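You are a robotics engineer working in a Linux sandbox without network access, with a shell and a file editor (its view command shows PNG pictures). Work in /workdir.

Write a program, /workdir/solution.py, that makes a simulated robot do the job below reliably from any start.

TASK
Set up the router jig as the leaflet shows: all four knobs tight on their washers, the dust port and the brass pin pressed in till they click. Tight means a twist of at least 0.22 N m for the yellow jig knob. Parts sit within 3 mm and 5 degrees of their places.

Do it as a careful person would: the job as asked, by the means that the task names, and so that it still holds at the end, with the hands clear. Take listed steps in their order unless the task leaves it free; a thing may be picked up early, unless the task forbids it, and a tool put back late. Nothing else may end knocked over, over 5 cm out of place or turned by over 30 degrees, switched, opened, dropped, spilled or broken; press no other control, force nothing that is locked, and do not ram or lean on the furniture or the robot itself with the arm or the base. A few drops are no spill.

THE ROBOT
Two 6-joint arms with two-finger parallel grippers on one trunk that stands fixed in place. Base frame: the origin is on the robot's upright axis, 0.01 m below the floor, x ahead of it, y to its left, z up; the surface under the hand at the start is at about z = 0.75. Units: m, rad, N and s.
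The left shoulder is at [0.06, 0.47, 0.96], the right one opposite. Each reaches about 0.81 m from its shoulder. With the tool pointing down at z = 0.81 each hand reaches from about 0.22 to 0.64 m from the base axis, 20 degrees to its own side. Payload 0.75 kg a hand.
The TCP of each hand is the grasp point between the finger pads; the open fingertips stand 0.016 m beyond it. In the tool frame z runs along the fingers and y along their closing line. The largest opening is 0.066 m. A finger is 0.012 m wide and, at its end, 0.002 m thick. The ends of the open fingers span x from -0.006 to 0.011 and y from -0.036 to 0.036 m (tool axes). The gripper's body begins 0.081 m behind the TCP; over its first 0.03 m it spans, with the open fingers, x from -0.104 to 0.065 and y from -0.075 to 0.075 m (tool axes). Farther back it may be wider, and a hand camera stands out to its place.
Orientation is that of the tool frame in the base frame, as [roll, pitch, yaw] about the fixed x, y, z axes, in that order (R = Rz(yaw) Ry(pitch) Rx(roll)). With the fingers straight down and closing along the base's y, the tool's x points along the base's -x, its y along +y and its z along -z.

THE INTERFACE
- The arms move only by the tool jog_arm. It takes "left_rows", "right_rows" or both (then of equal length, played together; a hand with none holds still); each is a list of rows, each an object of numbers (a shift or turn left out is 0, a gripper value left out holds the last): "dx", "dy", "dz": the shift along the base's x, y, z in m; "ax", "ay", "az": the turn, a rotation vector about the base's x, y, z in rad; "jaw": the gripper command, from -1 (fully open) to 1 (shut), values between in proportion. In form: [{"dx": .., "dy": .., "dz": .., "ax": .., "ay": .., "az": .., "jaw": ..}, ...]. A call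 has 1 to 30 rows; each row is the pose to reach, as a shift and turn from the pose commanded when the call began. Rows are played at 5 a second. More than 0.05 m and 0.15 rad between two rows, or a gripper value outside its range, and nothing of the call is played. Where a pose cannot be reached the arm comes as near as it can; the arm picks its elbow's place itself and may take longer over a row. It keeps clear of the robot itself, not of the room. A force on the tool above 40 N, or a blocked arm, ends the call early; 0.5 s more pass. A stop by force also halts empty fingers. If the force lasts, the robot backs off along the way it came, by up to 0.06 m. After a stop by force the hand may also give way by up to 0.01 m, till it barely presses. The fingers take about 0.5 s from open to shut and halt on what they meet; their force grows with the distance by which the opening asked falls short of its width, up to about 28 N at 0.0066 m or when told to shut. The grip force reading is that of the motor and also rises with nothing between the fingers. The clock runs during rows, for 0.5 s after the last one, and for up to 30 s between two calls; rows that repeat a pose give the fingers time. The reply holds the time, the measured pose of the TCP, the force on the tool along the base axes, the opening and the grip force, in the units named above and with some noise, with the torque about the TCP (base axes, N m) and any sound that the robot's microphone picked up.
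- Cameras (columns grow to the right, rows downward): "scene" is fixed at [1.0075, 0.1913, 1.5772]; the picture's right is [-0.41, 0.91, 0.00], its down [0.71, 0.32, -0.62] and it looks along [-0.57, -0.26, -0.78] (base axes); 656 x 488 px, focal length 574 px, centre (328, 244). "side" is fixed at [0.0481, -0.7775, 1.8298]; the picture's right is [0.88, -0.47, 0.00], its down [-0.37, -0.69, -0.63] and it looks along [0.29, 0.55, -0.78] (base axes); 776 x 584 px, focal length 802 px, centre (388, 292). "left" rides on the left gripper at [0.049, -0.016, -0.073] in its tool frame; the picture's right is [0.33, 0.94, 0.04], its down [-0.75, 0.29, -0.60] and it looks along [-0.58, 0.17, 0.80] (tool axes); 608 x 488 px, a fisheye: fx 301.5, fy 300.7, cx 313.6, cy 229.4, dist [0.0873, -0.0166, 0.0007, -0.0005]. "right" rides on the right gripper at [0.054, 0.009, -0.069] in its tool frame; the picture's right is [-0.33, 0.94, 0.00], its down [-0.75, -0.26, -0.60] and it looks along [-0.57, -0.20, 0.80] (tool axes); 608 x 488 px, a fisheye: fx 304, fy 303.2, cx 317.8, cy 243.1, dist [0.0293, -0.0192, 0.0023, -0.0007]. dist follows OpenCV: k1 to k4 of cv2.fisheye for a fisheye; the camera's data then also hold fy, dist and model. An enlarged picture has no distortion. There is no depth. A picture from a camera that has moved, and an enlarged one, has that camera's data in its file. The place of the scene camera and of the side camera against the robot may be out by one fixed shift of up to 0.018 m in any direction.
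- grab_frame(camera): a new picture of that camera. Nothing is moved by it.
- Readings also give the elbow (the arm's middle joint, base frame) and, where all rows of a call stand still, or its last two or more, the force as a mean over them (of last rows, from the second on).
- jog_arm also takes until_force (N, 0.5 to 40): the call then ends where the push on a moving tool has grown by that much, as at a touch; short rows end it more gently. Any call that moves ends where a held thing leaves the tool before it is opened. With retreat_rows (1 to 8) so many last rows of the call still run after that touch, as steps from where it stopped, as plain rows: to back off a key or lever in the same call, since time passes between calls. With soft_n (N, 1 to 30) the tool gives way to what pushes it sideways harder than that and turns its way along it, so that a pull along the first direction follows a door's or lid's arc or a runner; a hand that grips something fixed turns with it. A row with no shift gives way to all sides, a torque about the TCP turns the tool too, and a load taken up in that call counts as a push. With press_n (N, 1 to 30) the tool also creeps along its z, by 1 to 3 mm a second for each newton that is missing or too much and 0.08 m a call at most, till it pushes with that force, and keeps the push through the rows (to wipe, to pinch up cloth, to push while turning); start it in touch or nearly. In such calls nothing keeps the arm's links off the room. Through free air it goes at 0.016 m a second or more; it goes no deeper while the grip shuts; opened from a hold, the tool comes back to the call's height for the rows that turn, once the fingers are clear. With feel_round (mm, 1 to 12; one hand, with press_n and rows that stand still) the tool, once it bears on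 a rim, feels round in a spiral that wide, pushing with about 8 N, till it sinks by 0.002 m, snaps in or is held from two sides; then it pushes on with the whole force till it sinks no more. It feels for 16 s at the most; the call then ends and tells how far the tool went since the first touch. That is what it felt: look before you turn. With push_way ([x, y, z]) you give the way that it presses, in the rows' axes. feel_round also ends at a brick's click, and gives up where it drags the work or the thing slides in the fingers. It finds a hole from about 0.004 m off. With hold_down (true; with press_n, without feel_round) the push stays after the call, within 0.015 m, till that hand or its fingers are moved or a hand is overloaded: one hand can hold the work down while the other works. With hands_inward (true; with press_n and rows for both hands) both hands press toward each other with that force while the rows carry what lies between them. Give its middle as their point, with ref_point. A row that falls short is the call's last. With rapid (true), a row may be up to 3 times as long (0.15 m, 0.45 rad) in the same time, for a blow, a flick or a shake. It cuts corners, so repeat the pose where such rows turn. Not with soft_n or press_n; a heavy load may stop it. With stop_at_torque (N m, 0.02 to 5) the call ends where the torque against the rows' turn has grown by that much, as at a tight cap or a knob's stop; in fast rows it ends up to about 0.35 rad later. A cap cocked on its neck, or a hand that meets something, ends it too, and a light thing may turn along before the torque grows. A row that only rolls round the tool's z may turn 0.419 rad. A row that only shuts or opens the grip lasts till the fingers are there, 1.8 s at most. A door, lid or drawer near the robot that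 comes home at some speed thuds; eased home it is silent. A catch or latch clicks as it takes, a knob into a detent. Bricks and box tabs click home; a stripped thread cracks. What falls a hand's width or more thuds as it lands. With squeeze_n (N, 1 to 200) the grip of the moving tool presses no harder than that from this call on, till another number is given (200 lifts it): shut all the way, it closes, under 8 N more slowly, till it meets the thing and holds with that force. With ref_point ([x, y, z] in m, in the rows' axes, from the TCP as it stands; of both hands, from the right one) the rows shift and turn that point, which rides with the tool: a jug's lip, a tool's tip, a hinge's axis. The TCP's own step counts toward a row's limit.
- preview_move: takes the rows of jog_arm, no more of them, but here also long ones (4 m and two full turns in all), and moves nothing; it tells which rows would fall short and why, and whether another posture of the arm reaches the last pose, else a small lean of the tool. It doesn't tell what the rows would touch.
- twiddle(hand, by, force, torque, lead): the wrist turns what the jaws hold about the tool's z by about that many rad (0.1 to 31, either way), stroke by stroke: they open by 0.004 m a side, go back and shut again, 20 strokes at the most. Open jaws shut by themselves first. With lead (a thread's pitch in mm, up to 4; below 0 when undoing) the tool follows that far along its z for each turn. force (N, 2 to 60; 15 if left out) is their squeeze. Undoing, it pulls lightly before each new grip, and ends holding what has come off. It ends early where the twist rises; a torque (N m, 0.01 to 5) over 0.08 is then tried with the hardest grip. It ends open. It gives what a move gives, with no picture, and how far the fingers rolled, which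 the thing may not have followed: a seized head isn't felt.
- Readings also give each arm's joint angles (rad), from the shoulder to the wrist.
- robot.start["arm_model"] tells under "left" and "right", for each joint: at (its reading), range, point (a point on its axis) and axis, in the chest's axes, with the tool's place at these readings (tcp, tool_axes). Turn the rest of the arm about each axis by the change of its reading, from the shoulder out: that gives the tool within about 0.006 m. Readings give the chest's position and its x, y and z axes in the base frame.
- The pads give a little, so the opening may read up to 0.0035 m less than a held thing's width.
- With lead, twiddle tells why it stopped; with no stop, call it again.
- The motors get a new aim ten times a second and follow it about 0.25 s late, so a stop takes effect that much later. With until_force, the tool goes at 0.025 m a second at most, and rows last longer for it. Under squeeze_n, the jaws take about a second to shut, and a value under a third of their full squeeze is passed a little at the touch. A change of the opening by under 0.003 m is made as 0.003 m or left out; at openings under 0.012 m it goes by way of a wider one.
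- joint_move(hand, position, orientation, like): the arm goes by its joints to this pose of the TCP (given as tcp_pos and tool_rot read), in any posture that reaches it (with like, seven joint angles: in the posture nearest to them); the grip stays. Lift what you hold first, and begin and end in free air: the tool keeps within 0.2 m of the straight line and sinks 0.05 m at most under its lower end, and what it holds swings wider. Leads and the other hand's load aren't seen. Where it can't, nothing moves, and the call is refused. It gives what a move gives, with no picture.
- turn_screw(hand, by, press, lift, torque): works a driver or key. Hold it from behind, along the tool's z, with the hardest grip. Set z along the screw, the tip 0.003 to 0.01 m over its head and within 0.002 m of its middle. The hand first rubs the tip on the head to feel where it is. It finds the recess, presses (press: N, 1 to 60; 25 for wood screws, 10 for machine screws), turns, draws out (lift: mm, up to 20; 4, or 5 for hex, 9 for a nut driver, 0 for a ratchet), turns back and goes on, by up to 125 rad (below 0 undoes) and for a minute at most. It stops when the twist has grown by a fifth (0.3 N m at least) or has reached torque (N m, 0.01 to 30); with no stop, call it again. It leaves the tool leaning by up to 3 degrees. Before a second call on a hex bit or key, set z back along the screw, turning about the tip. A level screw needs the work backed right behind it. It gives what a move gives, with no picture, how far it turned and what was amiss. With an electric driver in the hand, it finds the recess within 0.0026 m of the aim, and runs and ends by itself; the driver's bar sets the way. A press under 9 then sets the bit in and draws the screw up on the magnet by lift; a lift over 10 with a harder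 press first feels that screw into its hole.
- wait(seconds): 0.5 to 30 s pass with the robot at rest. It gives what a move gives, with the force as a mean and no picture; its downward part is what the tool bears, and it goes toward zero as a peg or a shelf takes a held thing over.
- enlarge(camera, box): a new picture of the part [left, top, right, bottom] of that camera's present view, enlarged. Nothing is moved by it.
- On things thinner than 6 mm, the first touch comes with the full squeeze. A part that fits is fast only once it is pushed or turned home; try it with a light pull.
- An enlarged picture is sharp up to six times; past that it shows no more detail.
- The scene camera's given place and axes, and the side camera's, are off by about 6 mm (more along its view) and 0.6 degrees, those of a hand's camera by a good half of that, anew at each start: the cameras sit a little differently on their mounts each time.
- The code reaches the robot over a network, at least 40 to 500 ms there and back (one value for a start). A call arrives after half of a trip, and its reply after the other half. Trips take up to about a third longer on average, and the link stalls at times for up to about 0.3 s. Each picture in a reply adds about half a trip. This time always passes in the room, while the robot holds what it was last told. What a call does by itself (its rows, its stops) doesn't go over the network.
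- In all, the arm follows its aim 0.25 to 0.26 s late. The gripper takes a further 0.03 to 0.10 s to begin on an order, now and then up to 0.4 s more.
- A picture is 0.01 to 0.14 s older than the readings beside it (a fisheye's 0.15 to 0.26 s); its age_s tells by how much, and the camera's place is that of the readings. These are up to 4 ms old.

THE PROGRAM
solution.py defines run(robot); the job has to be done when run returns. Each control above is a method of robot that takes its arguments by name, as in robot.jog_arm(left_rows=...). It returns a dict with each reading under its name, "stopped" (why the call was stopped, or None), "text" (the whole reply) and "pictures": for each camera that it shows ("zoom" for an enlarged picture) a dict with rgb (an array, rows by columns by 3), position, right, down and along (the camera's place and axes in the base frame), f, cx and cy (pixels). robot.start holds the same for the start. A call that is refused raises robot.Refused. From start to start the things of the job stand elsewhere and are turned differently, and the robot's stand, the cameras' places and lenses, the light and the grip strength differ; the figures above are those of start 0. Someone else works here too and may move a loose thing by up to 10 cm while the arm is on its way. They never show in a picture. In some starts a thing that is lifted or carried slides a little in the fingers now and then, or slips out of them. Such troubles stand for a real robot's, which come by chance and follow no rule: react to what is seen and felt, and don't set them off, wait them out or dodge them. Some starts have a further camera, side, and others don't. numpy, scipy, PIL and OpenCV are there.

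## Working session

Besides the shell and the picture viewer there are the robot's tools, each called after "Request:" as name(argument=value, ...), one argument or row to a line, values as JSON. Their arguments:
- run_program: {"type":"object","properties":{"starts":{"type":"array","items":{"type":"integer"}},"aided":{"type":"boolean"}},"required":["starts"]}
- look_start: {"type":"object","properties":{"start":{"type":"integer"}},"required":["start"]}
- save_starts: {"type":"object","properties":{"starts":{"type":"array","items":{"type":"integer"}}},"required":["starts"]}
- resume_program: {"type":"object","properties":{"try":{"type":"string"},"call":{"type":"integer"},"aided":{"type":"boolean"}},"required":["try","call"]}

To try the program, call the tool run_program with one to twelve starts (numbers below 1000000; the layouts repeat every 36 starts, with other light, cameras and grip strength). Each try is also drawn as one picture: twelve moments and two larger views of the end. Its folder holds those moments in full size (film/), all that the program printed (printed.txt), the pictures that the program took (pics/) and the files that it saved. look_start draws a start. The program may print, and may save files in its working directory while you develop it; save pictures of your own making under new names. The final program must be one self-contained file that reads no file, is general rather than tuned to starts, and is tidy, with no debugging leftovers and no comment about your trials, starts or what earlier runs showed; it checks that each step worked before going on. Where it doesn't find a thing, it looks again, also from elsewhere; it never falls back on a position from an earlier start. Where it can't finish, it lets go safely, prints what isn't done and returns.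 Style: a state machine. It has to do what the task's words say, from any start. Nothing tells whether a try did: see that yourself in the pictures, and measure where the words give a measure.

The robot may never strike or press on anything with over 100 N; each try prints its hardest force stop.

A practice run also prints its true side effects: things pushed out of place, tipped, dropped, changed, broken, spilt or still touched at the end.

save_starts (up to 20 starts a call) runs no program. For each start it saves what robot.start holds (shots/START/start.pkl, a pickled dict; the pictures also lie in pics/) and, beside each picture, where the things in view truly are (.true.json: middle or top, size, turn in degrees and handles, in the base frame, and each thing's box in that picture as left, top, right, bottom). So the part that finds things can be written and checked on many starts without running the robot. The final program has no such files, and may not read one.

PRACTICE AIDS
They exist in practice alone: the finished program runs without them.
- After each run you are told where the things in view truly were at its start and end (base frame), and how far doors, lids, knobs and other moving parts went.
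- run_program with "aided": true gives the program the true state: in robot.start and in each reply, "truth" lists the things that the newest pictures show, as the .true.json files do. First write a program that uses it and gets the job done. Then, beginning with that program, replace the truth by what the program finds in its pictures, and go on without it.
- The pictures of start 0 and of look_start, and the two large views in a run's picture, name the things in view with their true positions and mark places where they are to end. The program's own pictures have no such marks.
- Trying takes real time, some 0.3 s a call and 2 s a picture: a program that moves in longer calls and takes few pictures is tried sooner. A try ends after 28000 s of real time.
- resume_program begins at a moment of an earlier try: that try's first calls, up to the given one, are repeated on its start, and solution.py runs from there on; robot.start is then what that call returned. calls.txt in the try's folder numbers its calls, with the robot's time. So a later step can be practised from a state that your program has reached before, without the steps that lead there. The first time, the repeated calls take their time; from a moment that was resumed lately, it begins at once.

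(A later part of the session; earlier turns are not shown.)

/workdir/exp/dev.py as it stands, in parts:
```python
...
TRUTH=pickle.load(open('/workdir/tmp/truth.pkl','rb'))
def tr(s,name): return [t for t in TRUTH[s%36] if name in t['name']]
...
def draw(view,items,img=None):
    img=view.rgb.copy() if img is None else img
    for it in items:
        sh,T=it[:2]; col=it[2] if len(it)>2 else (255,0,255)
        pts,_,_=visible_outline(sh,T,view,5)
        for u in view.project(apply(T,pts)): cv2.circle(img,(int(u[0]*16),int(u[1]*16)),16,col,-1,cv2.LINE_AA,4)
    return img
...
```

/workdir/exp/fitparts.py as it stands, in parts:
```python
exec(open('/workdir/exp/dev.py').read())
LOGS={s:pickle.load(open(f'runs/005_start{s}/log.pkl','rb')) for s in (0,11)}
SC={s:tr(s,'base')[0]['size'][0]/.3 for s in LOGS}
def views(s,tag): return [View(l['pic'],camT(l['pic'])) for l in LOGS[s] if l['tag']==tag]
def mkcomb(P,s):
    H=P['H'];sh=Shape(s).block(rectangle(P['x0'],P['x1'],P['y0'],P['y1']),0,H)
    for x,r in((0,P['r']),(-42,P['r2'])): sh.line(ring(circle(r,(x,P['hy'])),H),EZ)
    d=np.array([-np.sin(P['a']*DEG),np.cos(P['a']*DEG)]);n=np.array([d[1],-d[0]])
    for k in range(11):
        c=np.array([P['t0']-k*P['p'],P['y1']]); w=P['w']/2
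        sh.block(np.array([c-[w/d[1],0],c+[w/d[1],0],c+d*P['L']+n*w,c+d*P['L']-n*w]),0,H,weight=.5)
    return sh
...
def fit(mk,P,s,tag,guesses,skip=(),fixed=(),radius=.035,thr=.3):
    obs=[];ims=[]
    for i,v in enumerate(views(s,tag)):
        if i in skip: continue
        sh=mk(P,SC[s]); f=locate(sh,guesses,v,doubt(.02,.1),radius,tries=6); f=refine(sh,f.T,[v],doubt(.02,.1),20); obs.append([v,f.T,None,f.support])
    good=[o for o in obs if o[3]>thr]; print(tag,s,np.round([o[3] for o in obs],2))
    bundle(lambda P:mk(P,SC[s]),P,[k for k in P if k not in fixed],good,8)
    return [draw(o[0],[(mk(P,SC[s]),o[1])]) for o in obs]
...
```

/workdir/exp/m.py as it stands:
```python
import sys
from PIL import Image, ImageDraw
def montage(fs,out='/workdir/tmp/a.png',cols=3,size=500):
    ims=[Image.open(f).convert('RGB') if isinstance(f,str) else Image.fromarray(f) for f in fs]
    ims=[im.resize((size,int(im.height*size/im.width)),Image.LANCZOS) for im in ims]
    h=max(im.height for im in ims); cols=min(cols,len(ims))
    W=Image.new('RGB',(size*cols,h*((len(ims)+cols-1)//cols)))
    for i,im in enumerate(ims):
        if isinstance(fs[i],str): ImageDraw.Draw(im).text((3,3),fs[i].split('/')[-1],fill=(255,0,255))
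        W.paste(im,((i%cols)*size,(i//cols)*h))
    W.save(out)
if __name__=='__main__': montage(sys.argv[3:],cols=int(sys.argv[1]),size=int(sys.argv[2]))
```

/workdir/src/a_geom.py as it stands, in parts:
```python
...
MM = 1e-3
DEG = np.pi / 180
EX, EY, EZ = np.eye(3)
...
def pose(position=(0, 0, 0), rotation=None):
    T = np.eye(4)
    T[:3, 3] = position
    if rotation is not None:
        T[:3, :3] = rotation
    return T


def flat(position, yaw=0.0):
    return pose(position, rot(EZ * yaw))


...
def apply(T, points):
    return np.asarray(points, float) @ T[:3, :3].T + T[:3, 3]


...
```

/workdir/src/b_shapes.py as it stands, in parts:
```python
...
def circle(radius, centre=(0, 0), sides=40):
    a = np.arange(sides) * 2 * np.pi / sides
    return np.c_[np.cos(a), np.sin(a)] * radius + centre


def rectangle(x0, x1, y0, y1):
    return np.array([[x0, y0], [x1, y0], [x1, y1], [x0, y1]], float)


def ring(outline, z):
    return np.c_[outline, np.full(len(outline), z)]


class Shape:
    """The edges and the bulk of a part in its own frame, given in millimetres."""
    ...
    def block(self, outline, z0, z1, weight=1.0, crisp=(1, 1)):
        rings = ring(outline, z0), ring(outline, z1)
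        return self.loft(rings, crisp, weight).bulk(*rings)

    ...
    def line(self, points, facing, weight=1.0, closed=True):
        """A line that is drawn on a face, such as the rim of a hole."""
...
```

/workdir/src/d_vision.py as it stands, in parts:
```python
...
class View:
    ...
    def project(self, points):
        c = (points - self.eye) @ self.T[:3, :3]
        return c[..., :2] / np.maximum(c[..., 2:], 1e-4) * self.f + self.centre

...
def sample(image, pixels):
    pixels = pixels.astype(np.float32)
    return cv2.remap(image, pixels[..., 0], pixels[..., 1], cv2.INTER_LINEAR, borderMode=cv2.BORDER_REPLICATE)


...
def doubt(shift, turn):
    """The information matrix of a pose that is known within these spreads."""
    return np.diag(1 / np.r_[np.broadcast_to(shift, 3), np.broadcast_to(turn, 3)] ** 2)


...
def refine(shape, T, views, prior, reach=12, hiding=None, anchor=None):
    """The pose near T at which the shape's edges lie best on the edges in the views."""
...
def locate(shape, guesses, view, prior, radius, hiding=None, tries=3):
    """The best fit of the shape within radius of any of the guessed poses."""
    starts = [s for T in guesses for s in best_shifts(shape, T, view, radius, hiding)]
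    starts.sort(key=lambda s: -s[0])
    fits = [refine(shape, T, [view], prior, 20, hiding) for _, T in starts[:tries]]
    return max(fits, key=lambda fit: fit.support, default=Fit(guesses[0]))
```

View /workdir/tmp/a.png

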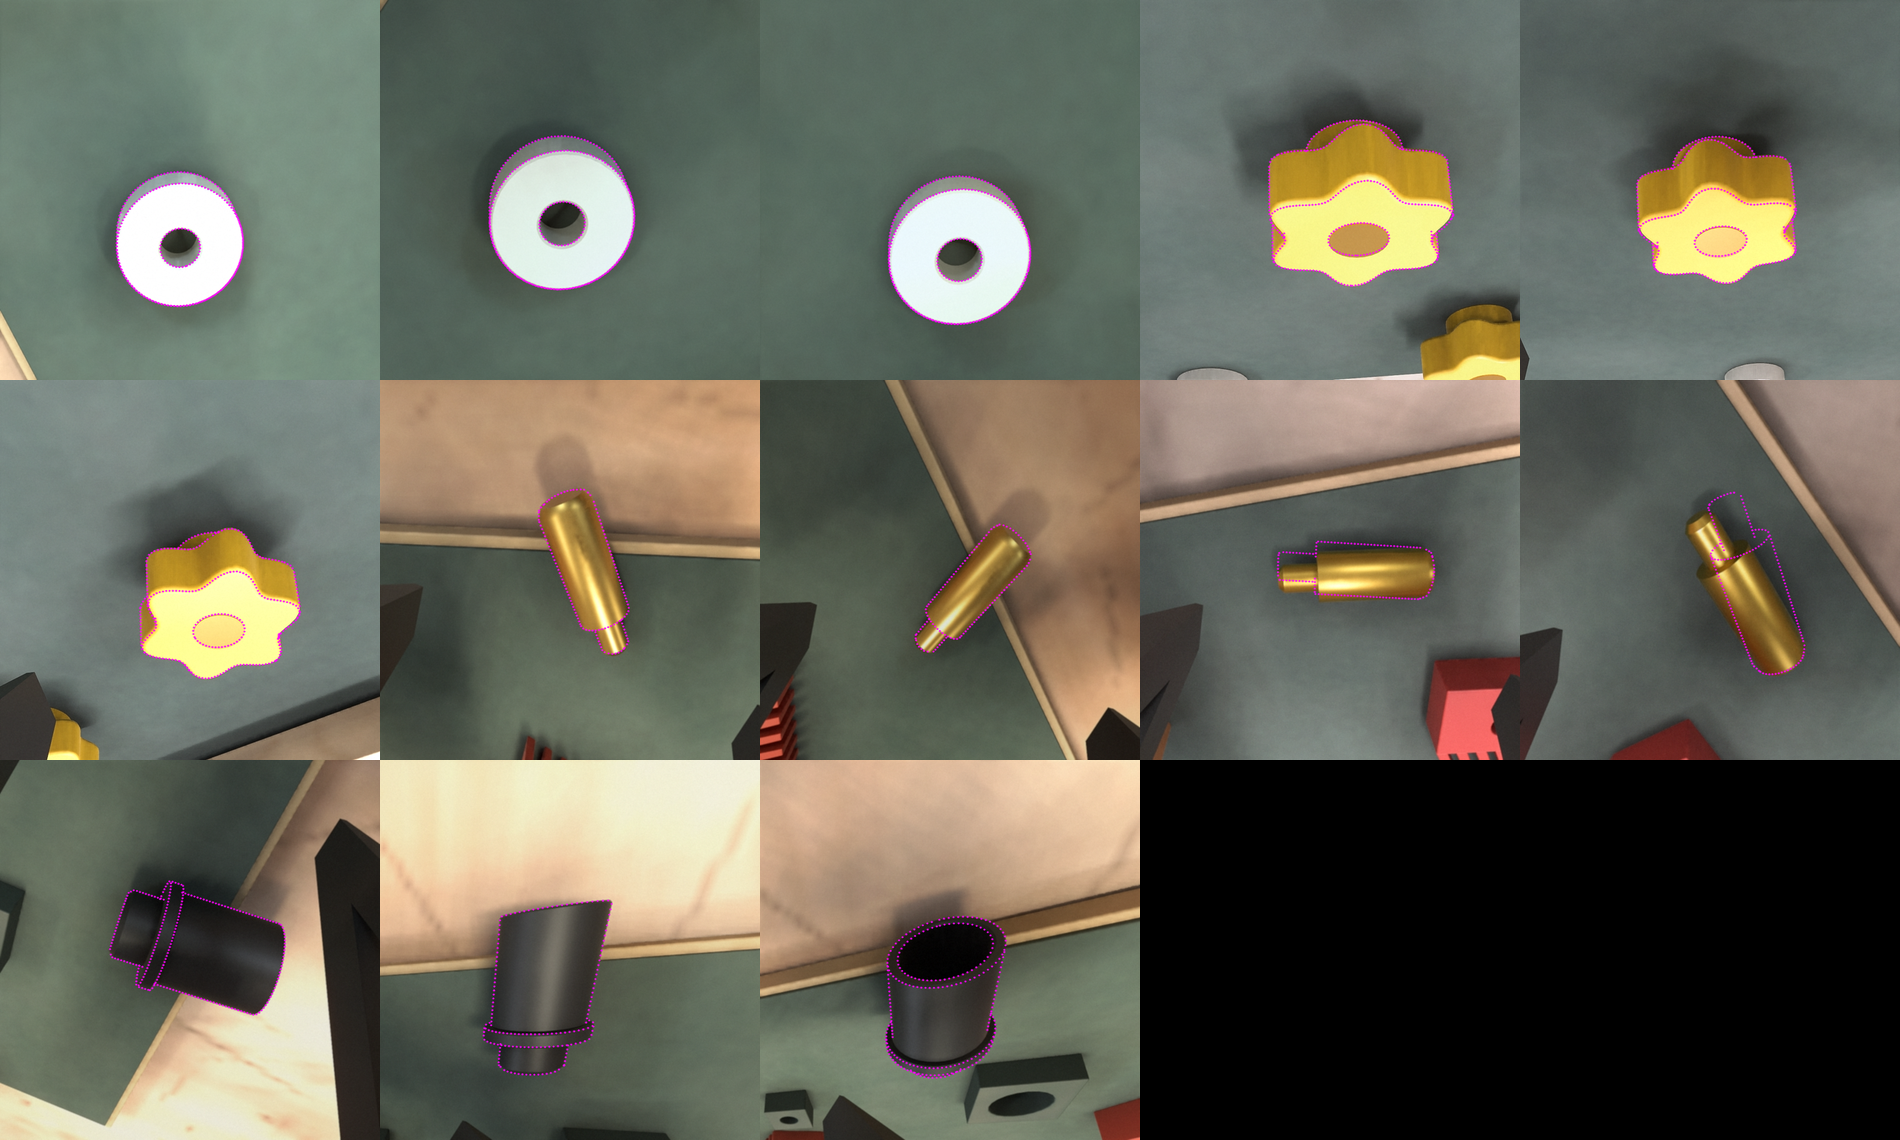

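```bash
cd /workdir && cat > /tmp/v.py <<'E'
__name__='x'
exec(open('/workdir/exp/fitparts.py').read())
import collections
D=collections.defaultdict(list)
for s,ts in TRUTH.items():
    sc=np.mean([t['size'][0]/.3 for t in ts if 'base' in t['name'] and 'size' in t])
    for t in ts:
        if 'size' in t: D[t['name']].append(np.array(t['size'])/sc*1e3)
        elif s<3: print(t)
for k,v in D.items(): print(k,np.mean(v,0).round(2),np.std(v,0).round(2))
ims=[]
for s in (0,11):
    t=tr(s,'comb')[1]; G=[flat([*t['centre'][:2],t['foot_top_z'][0]],t['yaw']*DEG+k*np.pi)@pose([.025,-.013,0]) for k in range(2)]
    ims+=fit(mkcomb,dict(H=18,x0=-60,x1=18,y0=-14,y1=14,r=4.5,r2=4.5,hy=0,a=30,t0=15.5,p=6.8,w=3.5,L=30),s,'comb',G,thr=.25)
    t=tr(s,'fence')[0]; G=[flat([*t['centre'][:2],t['foot_top_z'][0]],t['yaw']*DEG+k*np.pi) for k in range(2)]
    ims+=fit(mkfence,dict(L=145,y0=-17,y1=17,H=40,r=4.5,R=10,my=0,n=20,nh=25),s,'fence',G)
montage(ims,cols=5,size=380)
E
python3 /tmp/v.py
```

```text
router jig base [300.   159.99  86.04] [0.   0.34 0.3 ]
beech jig fence [289.88  34.01  40.03] [0.44 0.27 0.3 ]
red feather comb [86.04 54.   17.99] [0.3  0.27 0.28]
thick nylon washer [28.   28.    9.11] [0.28 0.28 0.35]
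yellow jig knob [41.99 36.38 22.99] [0.3 0.3 0.3]
dust port [30.95 30.95 44.05] [0.27 0.27 0.3 ]
brass starting pin [13.97 13.97 43.03] [0.31 0.31 0.29]
router jig parts board [839.7  330.05  21.95] [0.96 0.46 0.3 ]
router jig leaflet [440.64 201.82 278.19] [10.24  4.82  6.4 ]
comb 0 [0.38 0.42 0.39 0.44 0.5  0.52]
[0.58 0.68] H=17.10(0.05) x0=-56.46(0.10) x1=20.29(0.09) y0=-14.18(0.29) y1=12.84(0.29) r=3.56(0.05) r2=4.23(0.04) hy=1.34(0.29) a=25.76(0.05) t0=18.32(0.09) p=6.83(0.01) w=3.03(0.01) L=28.07(0.06)
fence 0 [0.9  0.9  0.81]
[0.27 0.92] L=144.92(0.11) y0=-16.76(0.08) y1=17.06(0.10) H=39.82(0.20) r=4.44(0.05) R=10.15(0.07) my=-2.82(0.12) n=20.00(0.50) nh=25.00(0.50)
comb 11 [0.48 0.5  0.34 0.44 0.28 0.5 ]
[0.6  0.52] H=19.50(0.05) x0=-63.43(0.10) x1=21.01(0.11) y0=-15.80(0.29) y1=14.53(0.29) r=4.54(0.05) r2=4.44(0.05) hy=1.27(0.29) a=25.31(0.10) t0=19.18(0.11) p=7.58(0.02) w=3.47(0.02) L=31.38(0.09)
fence 11 [0.94 0.9  0.94 0.91]
[0.11 0.97] L=144.91(0.12) y0=-16.95(0.06) y1=16.92(0.06) H=39.68(0.14) r=4.52(0.03) R=10.26(0.05) my=3.00(0.08) n=20.00(0.50) nh=25.00(0.50)
```

View /workdir/tmp/a.png

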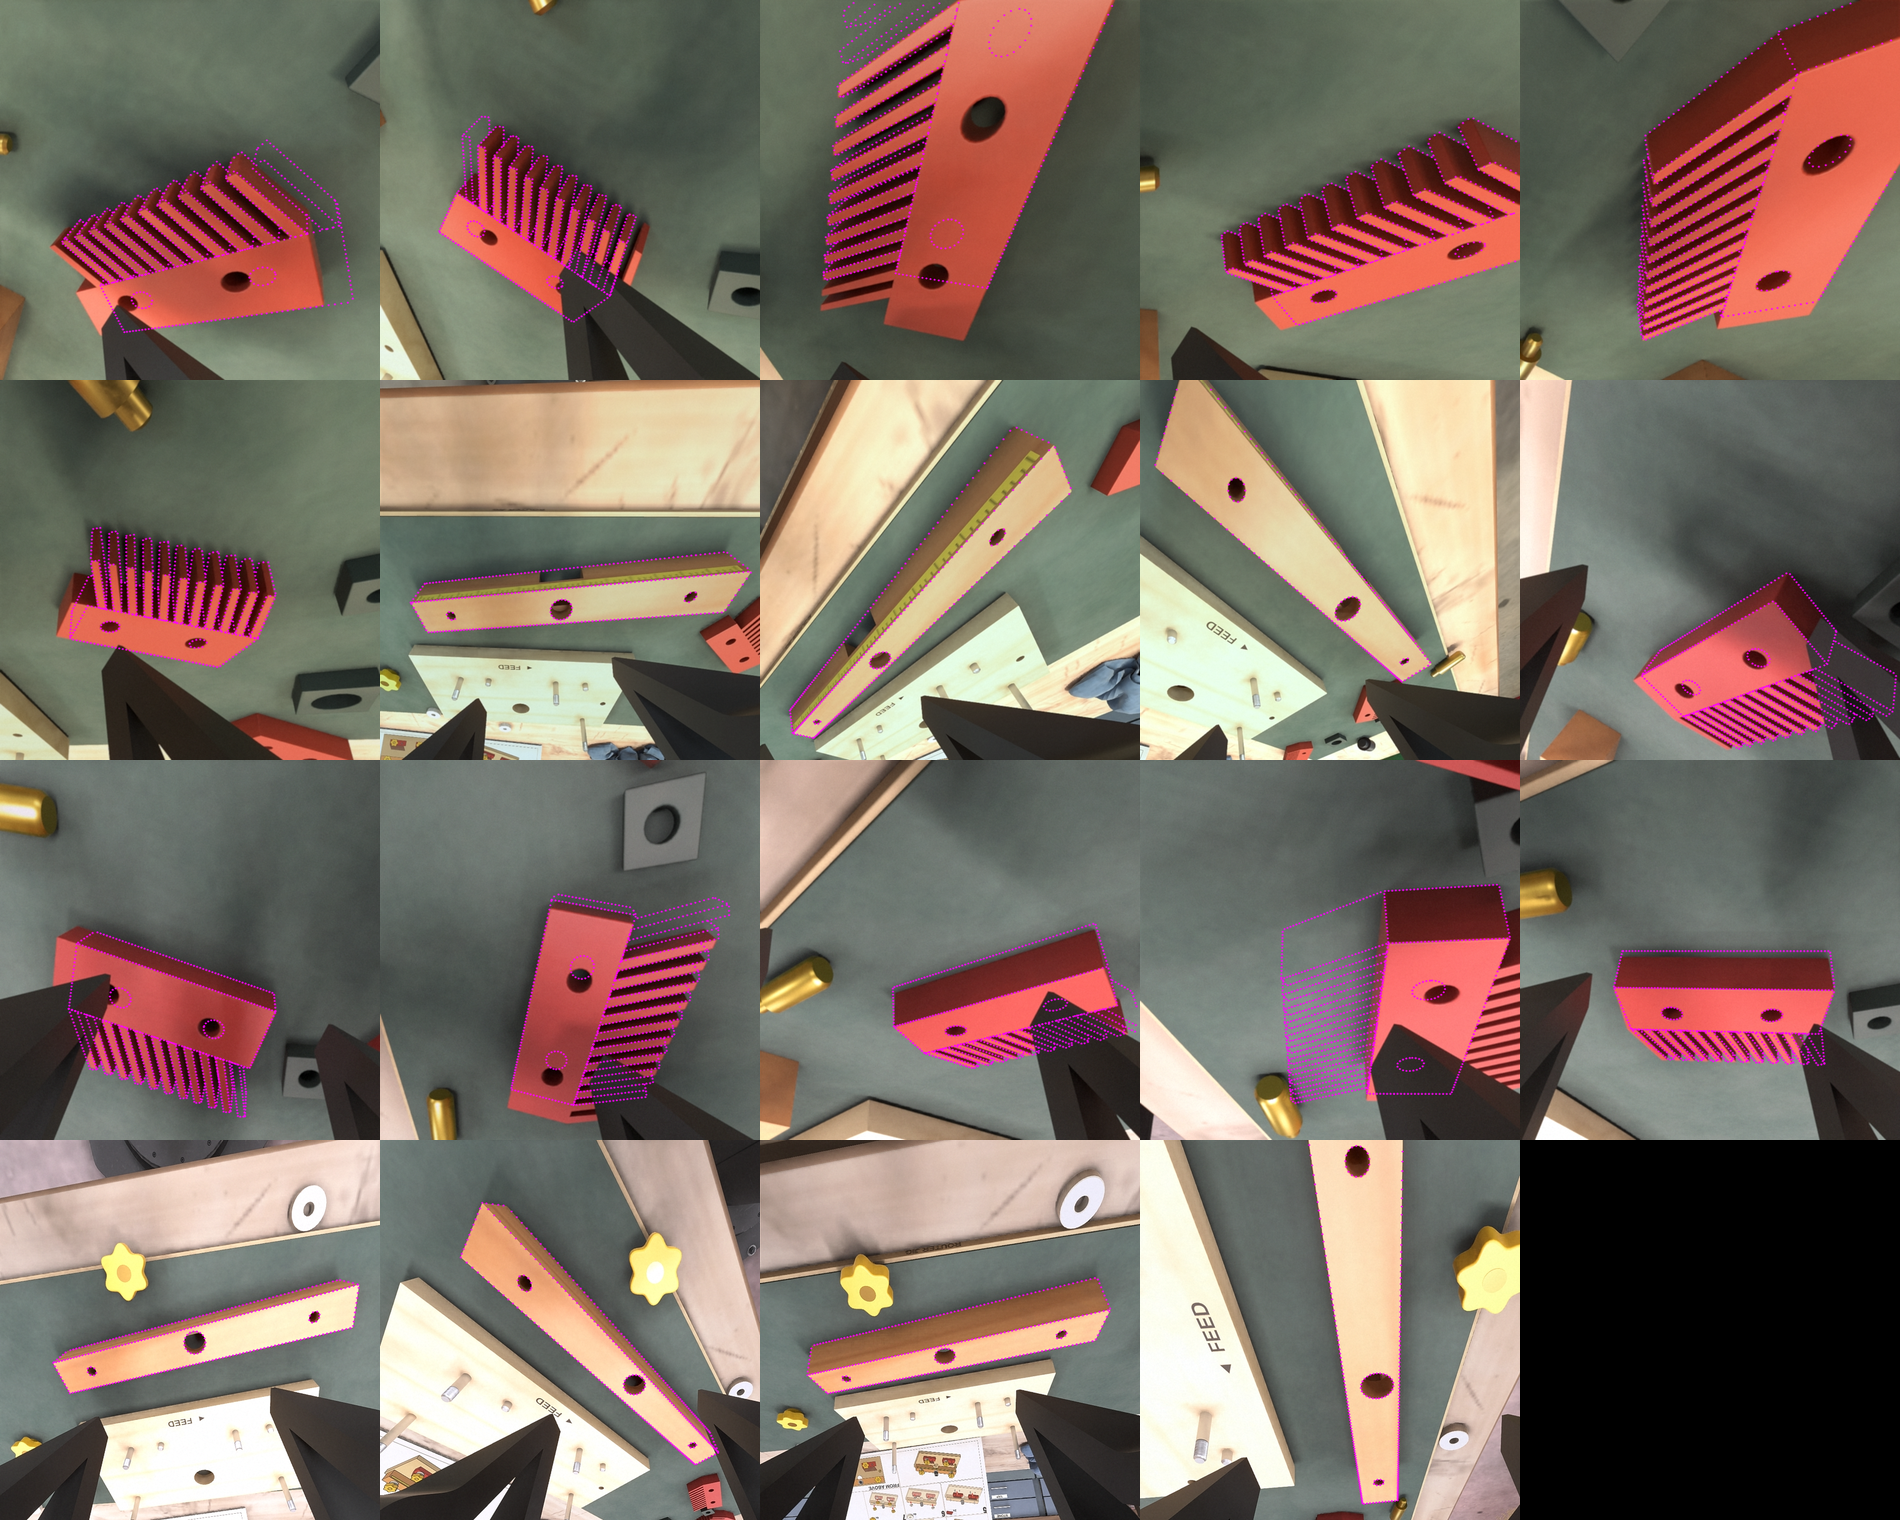

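```bash
cd /workdir && cat > /tmp/v.py <<'E'
__name__='x'
exec(open('/workdir/exp/fitparts.py').read())
ims=[]
for s,idx in ((0,2),(0,5),(11,2)):
    t=tr(s,'comb')[1]; v=views(s,'comb')[idx]
    G=[flat([*t['centre'][:2],t['foot_top_z'][0]],t['yaw']*DEG+k*np.pi)@pose([.025,-.013,0]) for k in range(2)]
    P=dict(H=18,x0=-62,x1=19,y0=-14,y1=14,r=4.5,r2=4.5,hy=0,a=25.5,t0=17,p=7.0,w=3.2,L=29)
    f=locate(mkcomb(P,SC[s]),G,v,doubt(.02,.1),.035,tries=8); f=refine(mkcomb(P,SC[s]),f.T,[v],doubt(.02,.1),20)
    X,Y=np.meshgrid(np.arange(-80,40,.2),np.arange(50,-25,-.2))
    im=sample(v.rgb,v.project(apply(f.T,np.dstack([X,Y,X*0+18])*SC[s]*MM)))
    for g in range(-80,40,10): cv2.line(im,((g+80)*5,0),((g+80)*5,400),(255,255,255) if g else (0,255,255),1)
    for g in range(-20,50,10): cv2.line(im,(0,(50-g)*5),(600,(50-g)*5),(255,255,255) if g else (0,255,255),1)
    ims+=[im,draw(v,[(mkcomb(P,SC[s]),f.T)])];print(f.support)
montage(ims[::2]+ims[1::2],cols=3,size=600)
E
python3 /tmp/v.py
```

```text
0.6079618686824476
0.6579422461703495
0.4716452881178579
```

View /workdir/tmp/a.png

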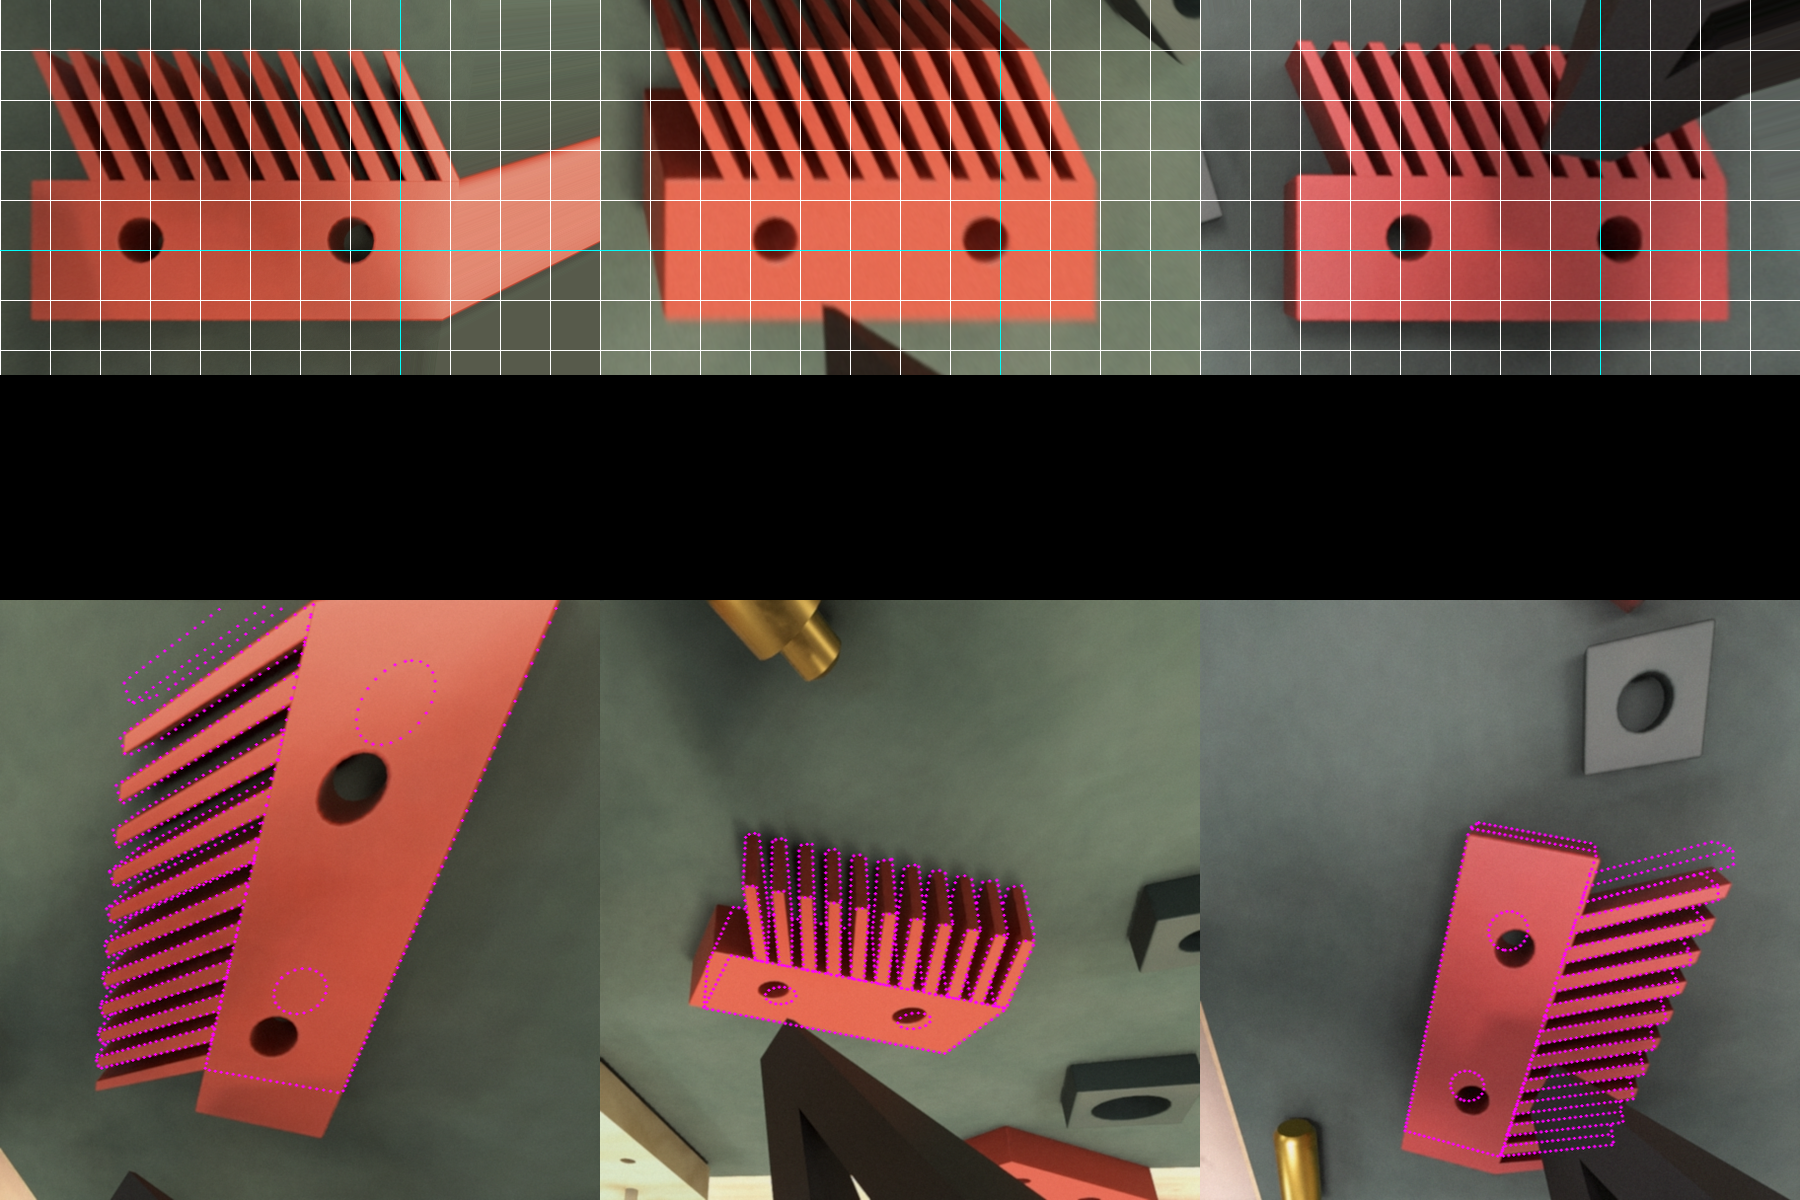

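```bash
cd /workdir
cat > /tmp/v.py <<'E'
__name__='x'
exec(open('/workdir/exp/fitparts.py').read())
def mkcomb(P,s):
    H=18;sh=Shape(s).block(rectangle(-64,22,P['y0'],P['y1']),0,H)
    for x in(0,-42): sh.line(ring(circle(P['r'],(x+P['hx'],0)),H),EZ)
    for k in range(11):
        x=P['t0']-k*P['p']
        sh.block(np.array([[x-P['w'],P['y1']],[x,P['y1']],[x-P['sh'],P['y2']],[x-P['sh']-P['w2'],P['y2']]]),0,H,weight=.2)
    return sh
ims=[]
for s in (0,11):
    t=tr(s,'comb')[1]; G=[flat([*t['centre'][:2],t['foot_top_z'][0]],t['yaw']*DEG+k*np.pi)@pose([.021,-.011,0]) for k in range(2)]
    ims+=fit(mkcomb,dict(y0=-16,y1=12,y2=38,r=4.5,hx=0,t0=22,p=7,w=3.6,w2=3.2,sh=12),s,'comb',G,thr=.45)
t=tr(11,'knob')[2]; ims+=fit(mkknob,dict(R=18.3,A=2.7,B=0,z0=10,H=23,c=.8,hub=10,cap=6.5),11,'knob',[flat([*t['centre'][:2],t['foot_top_z'][0]],t['yaw']*DEG+k*15*DEG) for k in range(4)],fixed=['H','c'])[3:4]
t=tr(0,'fence')[0]; G=[flat([*t['centre'][:2],t['foot_top_z'][0]],t['yaw']*DEG+k*np.pi) for k in range(2)]
ims+=fit(mkfence,dict(L=145,y0=-17,y1=17,H=40,r=4.5,R=10.2,my=3,n=20,nh=25),0,'fence',G,fixed=['L'])[:2]
montage(ims,cols=5,size=380)
E
python3 /tmp/v.py; head -c 2500 runs/006_start0/calls.txt; grep -h -m3 -i "reach" runs/*/printed.txt | cut -c1-700 | head -5; python3 - <<'E'
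import pickle
s=pickle.load(open('/workdir/shots/0/start.pkl','rb'))
print({k:v for k,v in s.items() if k not in('pictures','text')})
print({k:v for k,v in s['pictures']['left'].items() if k!='rgb'})
E
```

```text
comb 0 [0.75 0.5  0.76 0.77 0.79 0.79]
[0.38 0.77] y0=-16.02(0.03) y1=11.94(0.02) y2=38.02(0.04) r=4.52(0.01) hx=0.00(0.03) t0=21.90(0.03) p=7.02(0.00) w=3.99(0.03) w2=2.93(0.03) sh=12.82(0.04)
comb 11 [0.76 0.72 0.75 0.68 0.4  0.49]
[0.4  0.72] y0=-15.94(0.03) y1=11.96(0.04) y2=37.93(0.07) r=4.43(0.02) hx=-0.04(0.04) t0=21.78(0.07) p=7.00(0.01) w=4.10(0.06) w2=2.97(0.06) sh=12.91(0.09)
knob 11 [0.69 0.61 0.67 0.65 0.69 0.71]
[0.62 0.77] R=18.91(0.05) A=2.58(0.01) B=0.02(0.01) z0=9.14(0.04) hub=11.23(0.07) cap=6.68(0.02)
fence 0 [0.94 0.93 0.87]
[0.28 0.92] y0=-17.04(0.09) y1=16.79(0.08) H=39.86(0.18) r=4.44(0.05) R=10.15(0.07) my=2.85(0.11) n=20.10(0.13) nh=24.44(0.22)
1 0.1 s preview_move
2 1.4 s joint_move
3 3.1 s joint_move
4 3.9 s jog_arm
5 4.7 s jog_arm
6 5.6 s jog_arm
7 6.5 s jog_arm
8 7.2 s jog_arm
9 8.0 s jog_arm
10 8.9 s jog_arm
11 9.7 s jog_arm
12 10.5 s jog_arm
13 11.2 s jog_arm
14 12.0 s jog_arm
15 12.8 s jog_arm
16 13.6 s jog_arm
17 14.5 s jog_arm
18 15.3 s jog_arm
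19 16.0 s jog_arm
20 16.8 s jog_arm
21 17.6 s jog_arm
22 18.5 s jog_arm
23 19.4 s jog_arm
24 20.1 s jog_arm
25 20.9 s jog_arm
26 21.8 s jog_arm
27 22.6 s jog_arm
28 23.4 s jog_arm
29 24.2 s jog_arm
30 25.1 s jog_arm
31 25.9 s jog_arm
32 26.8 s jog_arm
33 27.7 s jog_arm
34 28.6 s jog_arm
35 29.4 s jog_arm
36 30.1 s jog_arm
37 30.9 s jog_arm
38 31.7 s jog_arm
39 32.7 s jog_arm
40 33.5 s jog_arm
41 34.3 s jog_arm
42 35.3 s jog_arm
43 36.1 s jog_arm
44 37.0 s jog_arm
45 37.8 s jog_arm
46 39.4 s joint_move
47 41.0 s joint_move
48 41.8 s jog_arm
49 42.5 s jog_arm
50 43.3 s jog_arm
51 44.1 s jog_arm
52 44.9 s jog_arm
53 45.7 s jog_arm
54 46.5 s jog_arm
55 47.2 s jog_arm
56 48.0 s jog_arm
57 48.8 s jog_arm
58 49.6 s jog_arm
59 50.4 s jog_arm
60 51.4 s jog_arm
61 52.2 s jog_arm
62 53.0 s jog_arm
63 53.8 s jog_arm
64 54.5 s jog_arm
65 55.3 s jog_arm
66 56.1 s jog_arm
67 57.0 s jog_arm
68 57.8 s jog_arm
69 58.5 s jog_arm
70 59.3 s jog_arm
71 60.1 s jog_arm
72 60.9 s jog_arm
73 61.7 s jog_arm
74 62.5 s jog_arm
75 63.2 s jog_arm
76 64.1 s jog_arm
77 64.9 s jog_arm
78 65.8 s jog_arm
79 66.7 s jog_arm
80 67.5 s jog_arm
81 68.2 s jog_arm
82 69.0 s jog_arm
83 70.0 s jog_arm
84 70.8 s jog_arm
85 71.6 s jog_arm
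86 72.7 s jog_arm
87 73.4 s jog_arm
88 74.2 s jog_arm
89 75.0 s jog_arm
90 77.1 s joint_move
91 79.0 s joint_move
92 79.8 s jog_arm
93 80.5 s jog_arm
94 81.3 s jog_arm
95 82.1 s jog_arm
96 82.9 s jog_arm
97 83.7 s jog_arm
98 84.6 s jog_arm
99 85.4 s jog_arm
100 86.2 s jog_arm
101 87.0 s jog_arm
102 87.8 s jog_arm
103 88.5 s jog_arm
104 89.3 s jog_arm
105 90.4 s jog_arm
106 91.2 s jog_arm
107 92.0 s jog_arm
108 92.8 s jog_arm
109 93.5 s jog_arm
110 94.4 s jog_arm
111 95.2 s jog_arm
112 96.1 s jog_arm
113 97.0 s jog_arm
114 97.7 s jog_arm
115 98.7 s jog_arm
116 99.5 s jog_arm
117 100.3 s jog_arm
118 101.2 s jog_arm
119 102.0 s jog_arm
120 102.8 s jog_arm
121 103.6 s jog_arm
122 104.5 s jog_arm
123 105.4 s jog_arm
124 106.2 s jog_arm
125 106.9 s jog_arm
126 107.7 s jog_arm
127 108.7 s jog_arm
128 109.5 s jog_arm
129 110.3 s jog_arm
130 111.4 s jog_arm
131 112.2 s jog_arm
132 112.9 s jog_arm
133 113.7 s jog_arm
134 115.7 s jog_arm
135 116.7 s jog_arm
136 116.8 s right hand would fall short: row 2 (row 2: the arm is stretched; short by 0.428 m and 0.0 rad; no clear posture reaches the last pose from here)
right hand out of reach, approached as far as the arm can: row 10 (row 10: the arm is stretched; short by 0.007 m and 0.0 rad) | right joints allow a turn about the tool's z of: [2.793, -3.142]
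right hand would fall short: row 2 (row 2: the arm is stretched; short by 0.459 m and 0.0 rad; no clear posture reaches the last pose from here)
right hand out of reach, approached as far as the arm can: row 10 (row 10: the arm is stretched; short by 0.009 m and 0.0 rad) | right joints allow a turn about the tool's z of: [2.793, -3.142]
right hand would fall short: row 2 (row 2: the arm is stretched; short by 0.423 m and 0.0 rad; no clear posture reaches the last pose from here)
{'stopped': None, 'clock': 0.0, 'left_tcp_pos': [0.3168, 0.1591, 1.036], 'left_tool_rot': [3.131, -0.009, 3.139], 'left_wrist_force': [0.5, -0.2, -0.2], 'left_moment': [0.02, 0.02, 0.02], 'left_grip_width': 0.066, 'left_grasp_force': 0.1, 'left_joint angles': [0.88, 0.159, 0.0, 1.449, 0.0, 1.55, 0.878], 'left_elbow': [0.128, 0.388, 1.2471], 'right_tcp_pos': [0.2668, -0.1131, 1.0644], 'right_tool_rot': [-3.131, -0.005, -3.142], 'right_wrist_force': [0.7, 0.4, -0.9], 'right_moment': [-0.01, -0.05, 0.04], 'right_grip_width': 0.066, 'right_grasp_force': 0.0, 'right_joint angles': [1.045, 0.192, 0.0, 1.307, 0.0, 1.655, 1.044], 'right_elbow': [0.118, -0.37, 1.2432], 'chest position': [0.0, -0.0001, 0.96], 'chest axes': [[1.0, 0.0, 0.0], [0.0, 1.0, 0.0], [0.0, 0.0, 1.0]], 'arm_model': {'left': {'at': [0.87982, 0.159, 0.00017, 1.4488, 0.0007, 1.54898, 0.87773], 'range': [[-3.05433, 3.05433], [-1.81514, 1.22173], [0.0, 0.0], [0.03491, 3.10669], [-3.05433, 3.05433], [-1.8326, 2.19911], [-3.05433, 3.05433]], 'point': [[0.06, 0.47, -0.048], [0.06, 0.47, 0.0], [0.06, 0.47, 0.0], [0.1278, 0.3881, 0.2868], [0.2551, 0.234, 0.2794], [0.3188, 0.157, 0.2756], [0.3177, 0.1582, 0.1709]], 'axis': [[0.0, 0.0, -1.0], [0.7707, 0.6372, 0.0], [0.0, 0.0, 0.0], [0.7707, 0.6372, 0.0], [-0.6368, 0.7701, 0.0371], [0.7706, 0.6373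, -0.0008], [0.0104, -0.0113, 0.9999]], 'slides': [False, False, False, False, False, False, False], 'tcp': [0.3168, 0.1593, 0.0759], 'tool_axes': [[-1.0, 0.0014, 0.0096], [0.0015, 0.9999, 0.0113], [-0.0096, 0.0113, -0.9999]]}, 'right': {'at': [1.04563, 0.19286, 0.0, 1.30725, 0.00017, 1.6544, 1.04406], 'range': [[-3.05433, 3.05433], [-1.81514, 1.22173], [0.0, 0.0], [0.03491, 3.10669], [-3.05433, 3.05433], [-1.8326, 2.19911], [-3.05433, 3.05433]], 'point': [[0.06, -0.47, -0.0481], [0.06, -0.47, 0.0], [0.06, -0.47, 0.0], [0.1181, -0.3697, 0.283], [0.2182, -0.1971, 0.2972], [0.2682, -0.1108, 0.3043], [0.2675, -0.1119, 0.1995]], 'axis': [[0.0, 0.0, 1.0], [-0.8652, 0.5014, 0.0], [0.0, 0.0, 0.0], [-0.8652, 0.5014, 0.0], [0.5001, 0.863, 0.0708], [-0.8652, 0.5014, 0.0002], [-0.0066, -0.011, -0.9999]], 'slides': [False, False, False, False, False, False, False], 'tcp': [0.2669, -0.113, 0.1045], 'tool_axes': [[-1.0, -0.0008, 0.0058], [-0.0008, 0.9999, -0.011], [-0.0058, -0.011, -0.9999]]}}}
{'position': array([0.2668, 0.1433, 1.1083]), 'right': array([-0.3307,  0.9433, -0.0291]), 'down': array([0.7522, 0.2821, 0.5955]), 'along': array([ 0.5699,  0.1751, -0.8029]), 'f': 301.5, 'cx': 313.6, 'cy': 229.4, 'fy': 300.7, 'dist': array([ 0.0873, -0.0166,  0.0007, -0.0005]), 'model': 'fisheye', 'age_s': 0.164}
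```

View /workdir/tmp/a.png

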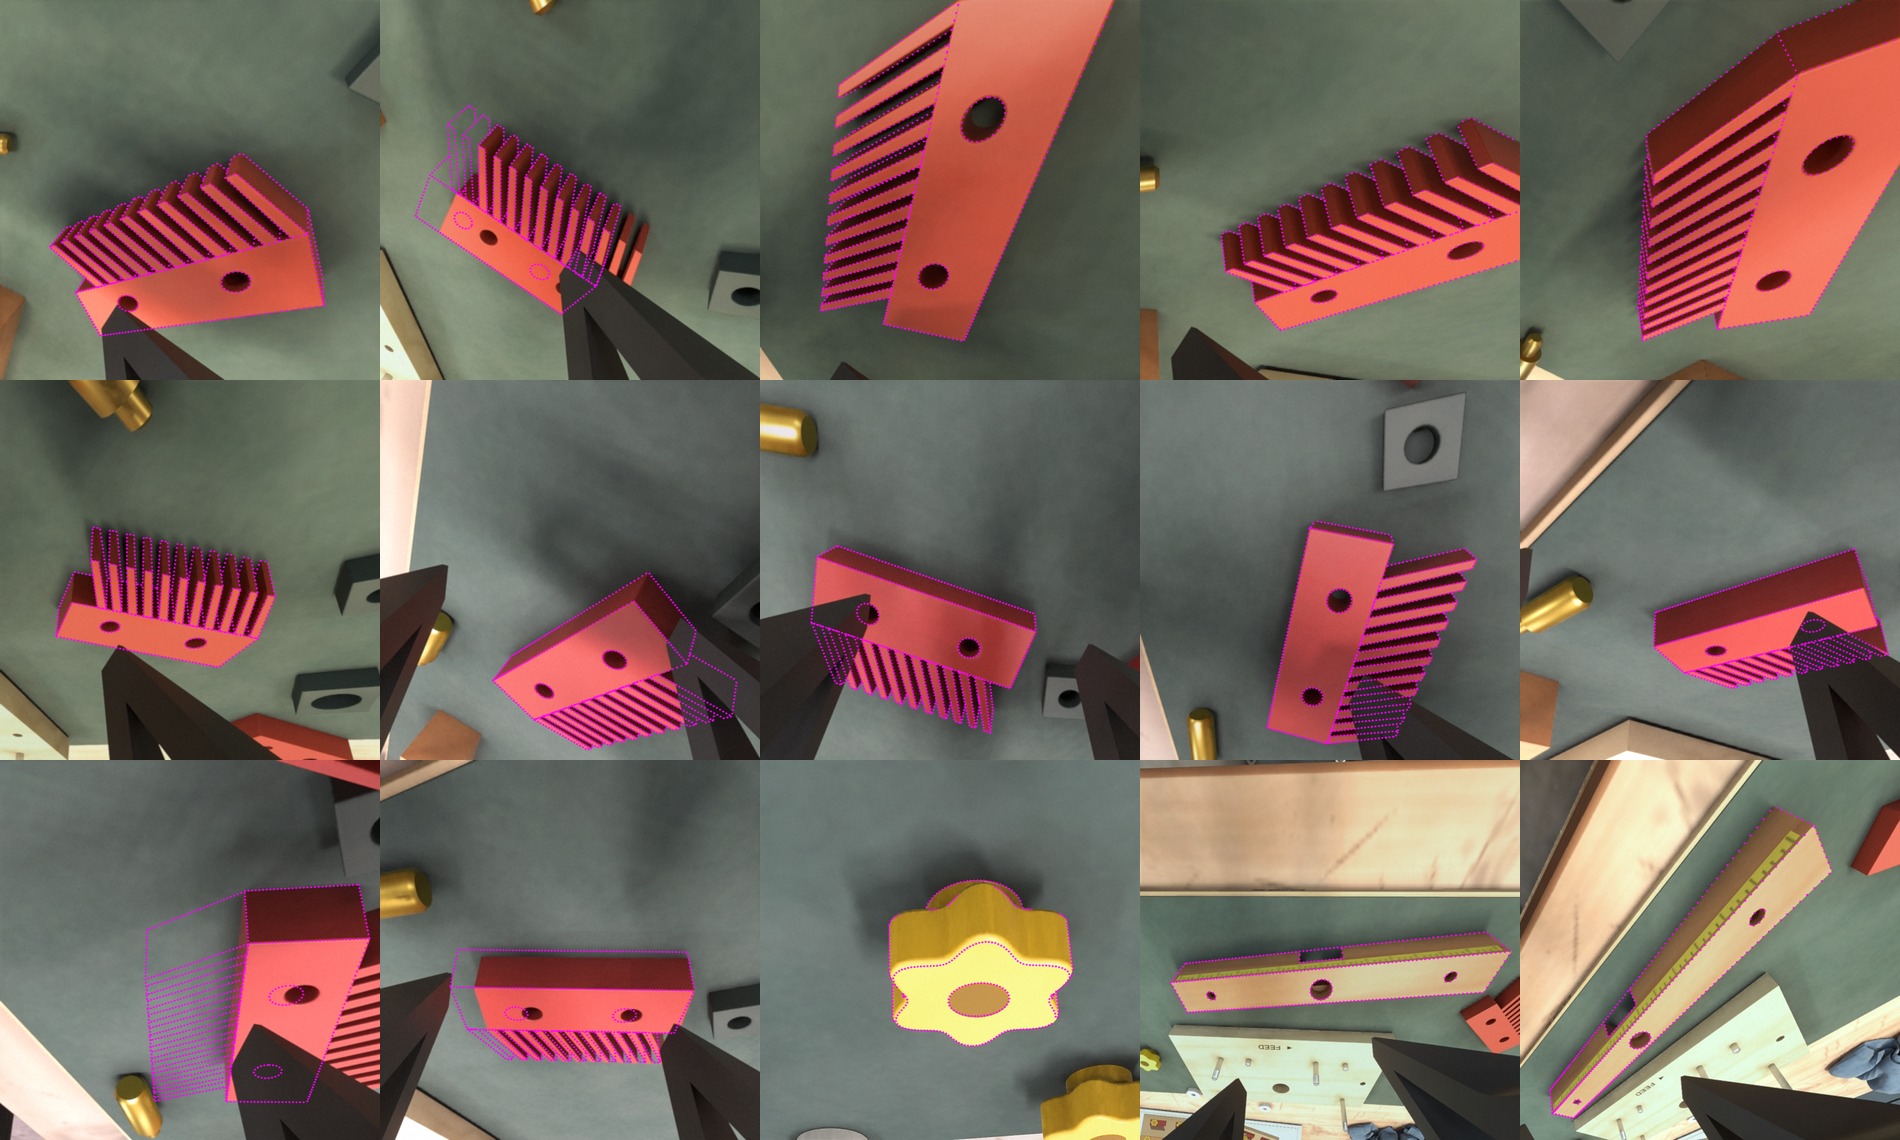

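```bash
cd /workdir && cat > exp/lay.py <<'E'
exec(open('/workdir/exp/dev.py').read())
K=400
def px(p): return np.c_[(0.65-np.atleast_2d(p)[:,1])*K,(0.9-np.atleast_2d(p)[:,0])*K].astype(np.int32)
COL={'base':(240,230,190),'fence':(200,130,70),'comb':(220,40,40),'washer':(255,255,255),'knob':(255,220,0),'port':(0,0,0),'pin':(255,120,255),'board':(70,110,90),'leaflet':(150,150,255)}
ims=[]
for s in range(36):
    im=np.full((int(.72*K),int(1.3*K),3),(150,140,130),np.uint8)
    for t in sorted(TRUTH[s],key=lambda t:'board' not in t['name']):
        if 'size' not in t: continue
        c=[v for k,v in COL.items() if k in t['name']][0]; a,b=np.array(t['size'][:2])/2
        if t['tilt']>60 and ('pin' in t['name'] or 'port' in t['name']): a=t['size'][2]/2
        cv2.fillConvexPoly(im,px(apply(flat(t['centre'],t['yaw']*DEG),ring(rectangle(-a,a,-b,b),0))),c)
        if 'base' in t['name']:
            for p in apply(flat(t['centre'],t['yaw']*DEG),np.array([[110,55,0],[-110,55,0],[88,-38,0],[-52,-38,0]])*a/150): cv2.circle(im,tuple(int(v) for v in px(p)[0]),2,(0,0,0),-1)
    for y in(.47,-.47):
        for r in(.585,.71): cv2.circle(im,tuple(int(v) for v in px([.06,y])[0]),int(r*K),(0,0,255) if r<.6 else (0,200,255),1)
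    cv2.putText(im,str(s),(5,20),0,.7,(0,0,0),2); ims.append(im)
montage(ims[:20],cols=4,size=480,out='tmp/a.png');montage(ims[20:],cols=4,size=480,out='tmp/b.png')
E
python3 exp/lay.py
```

```text
(no output)
```

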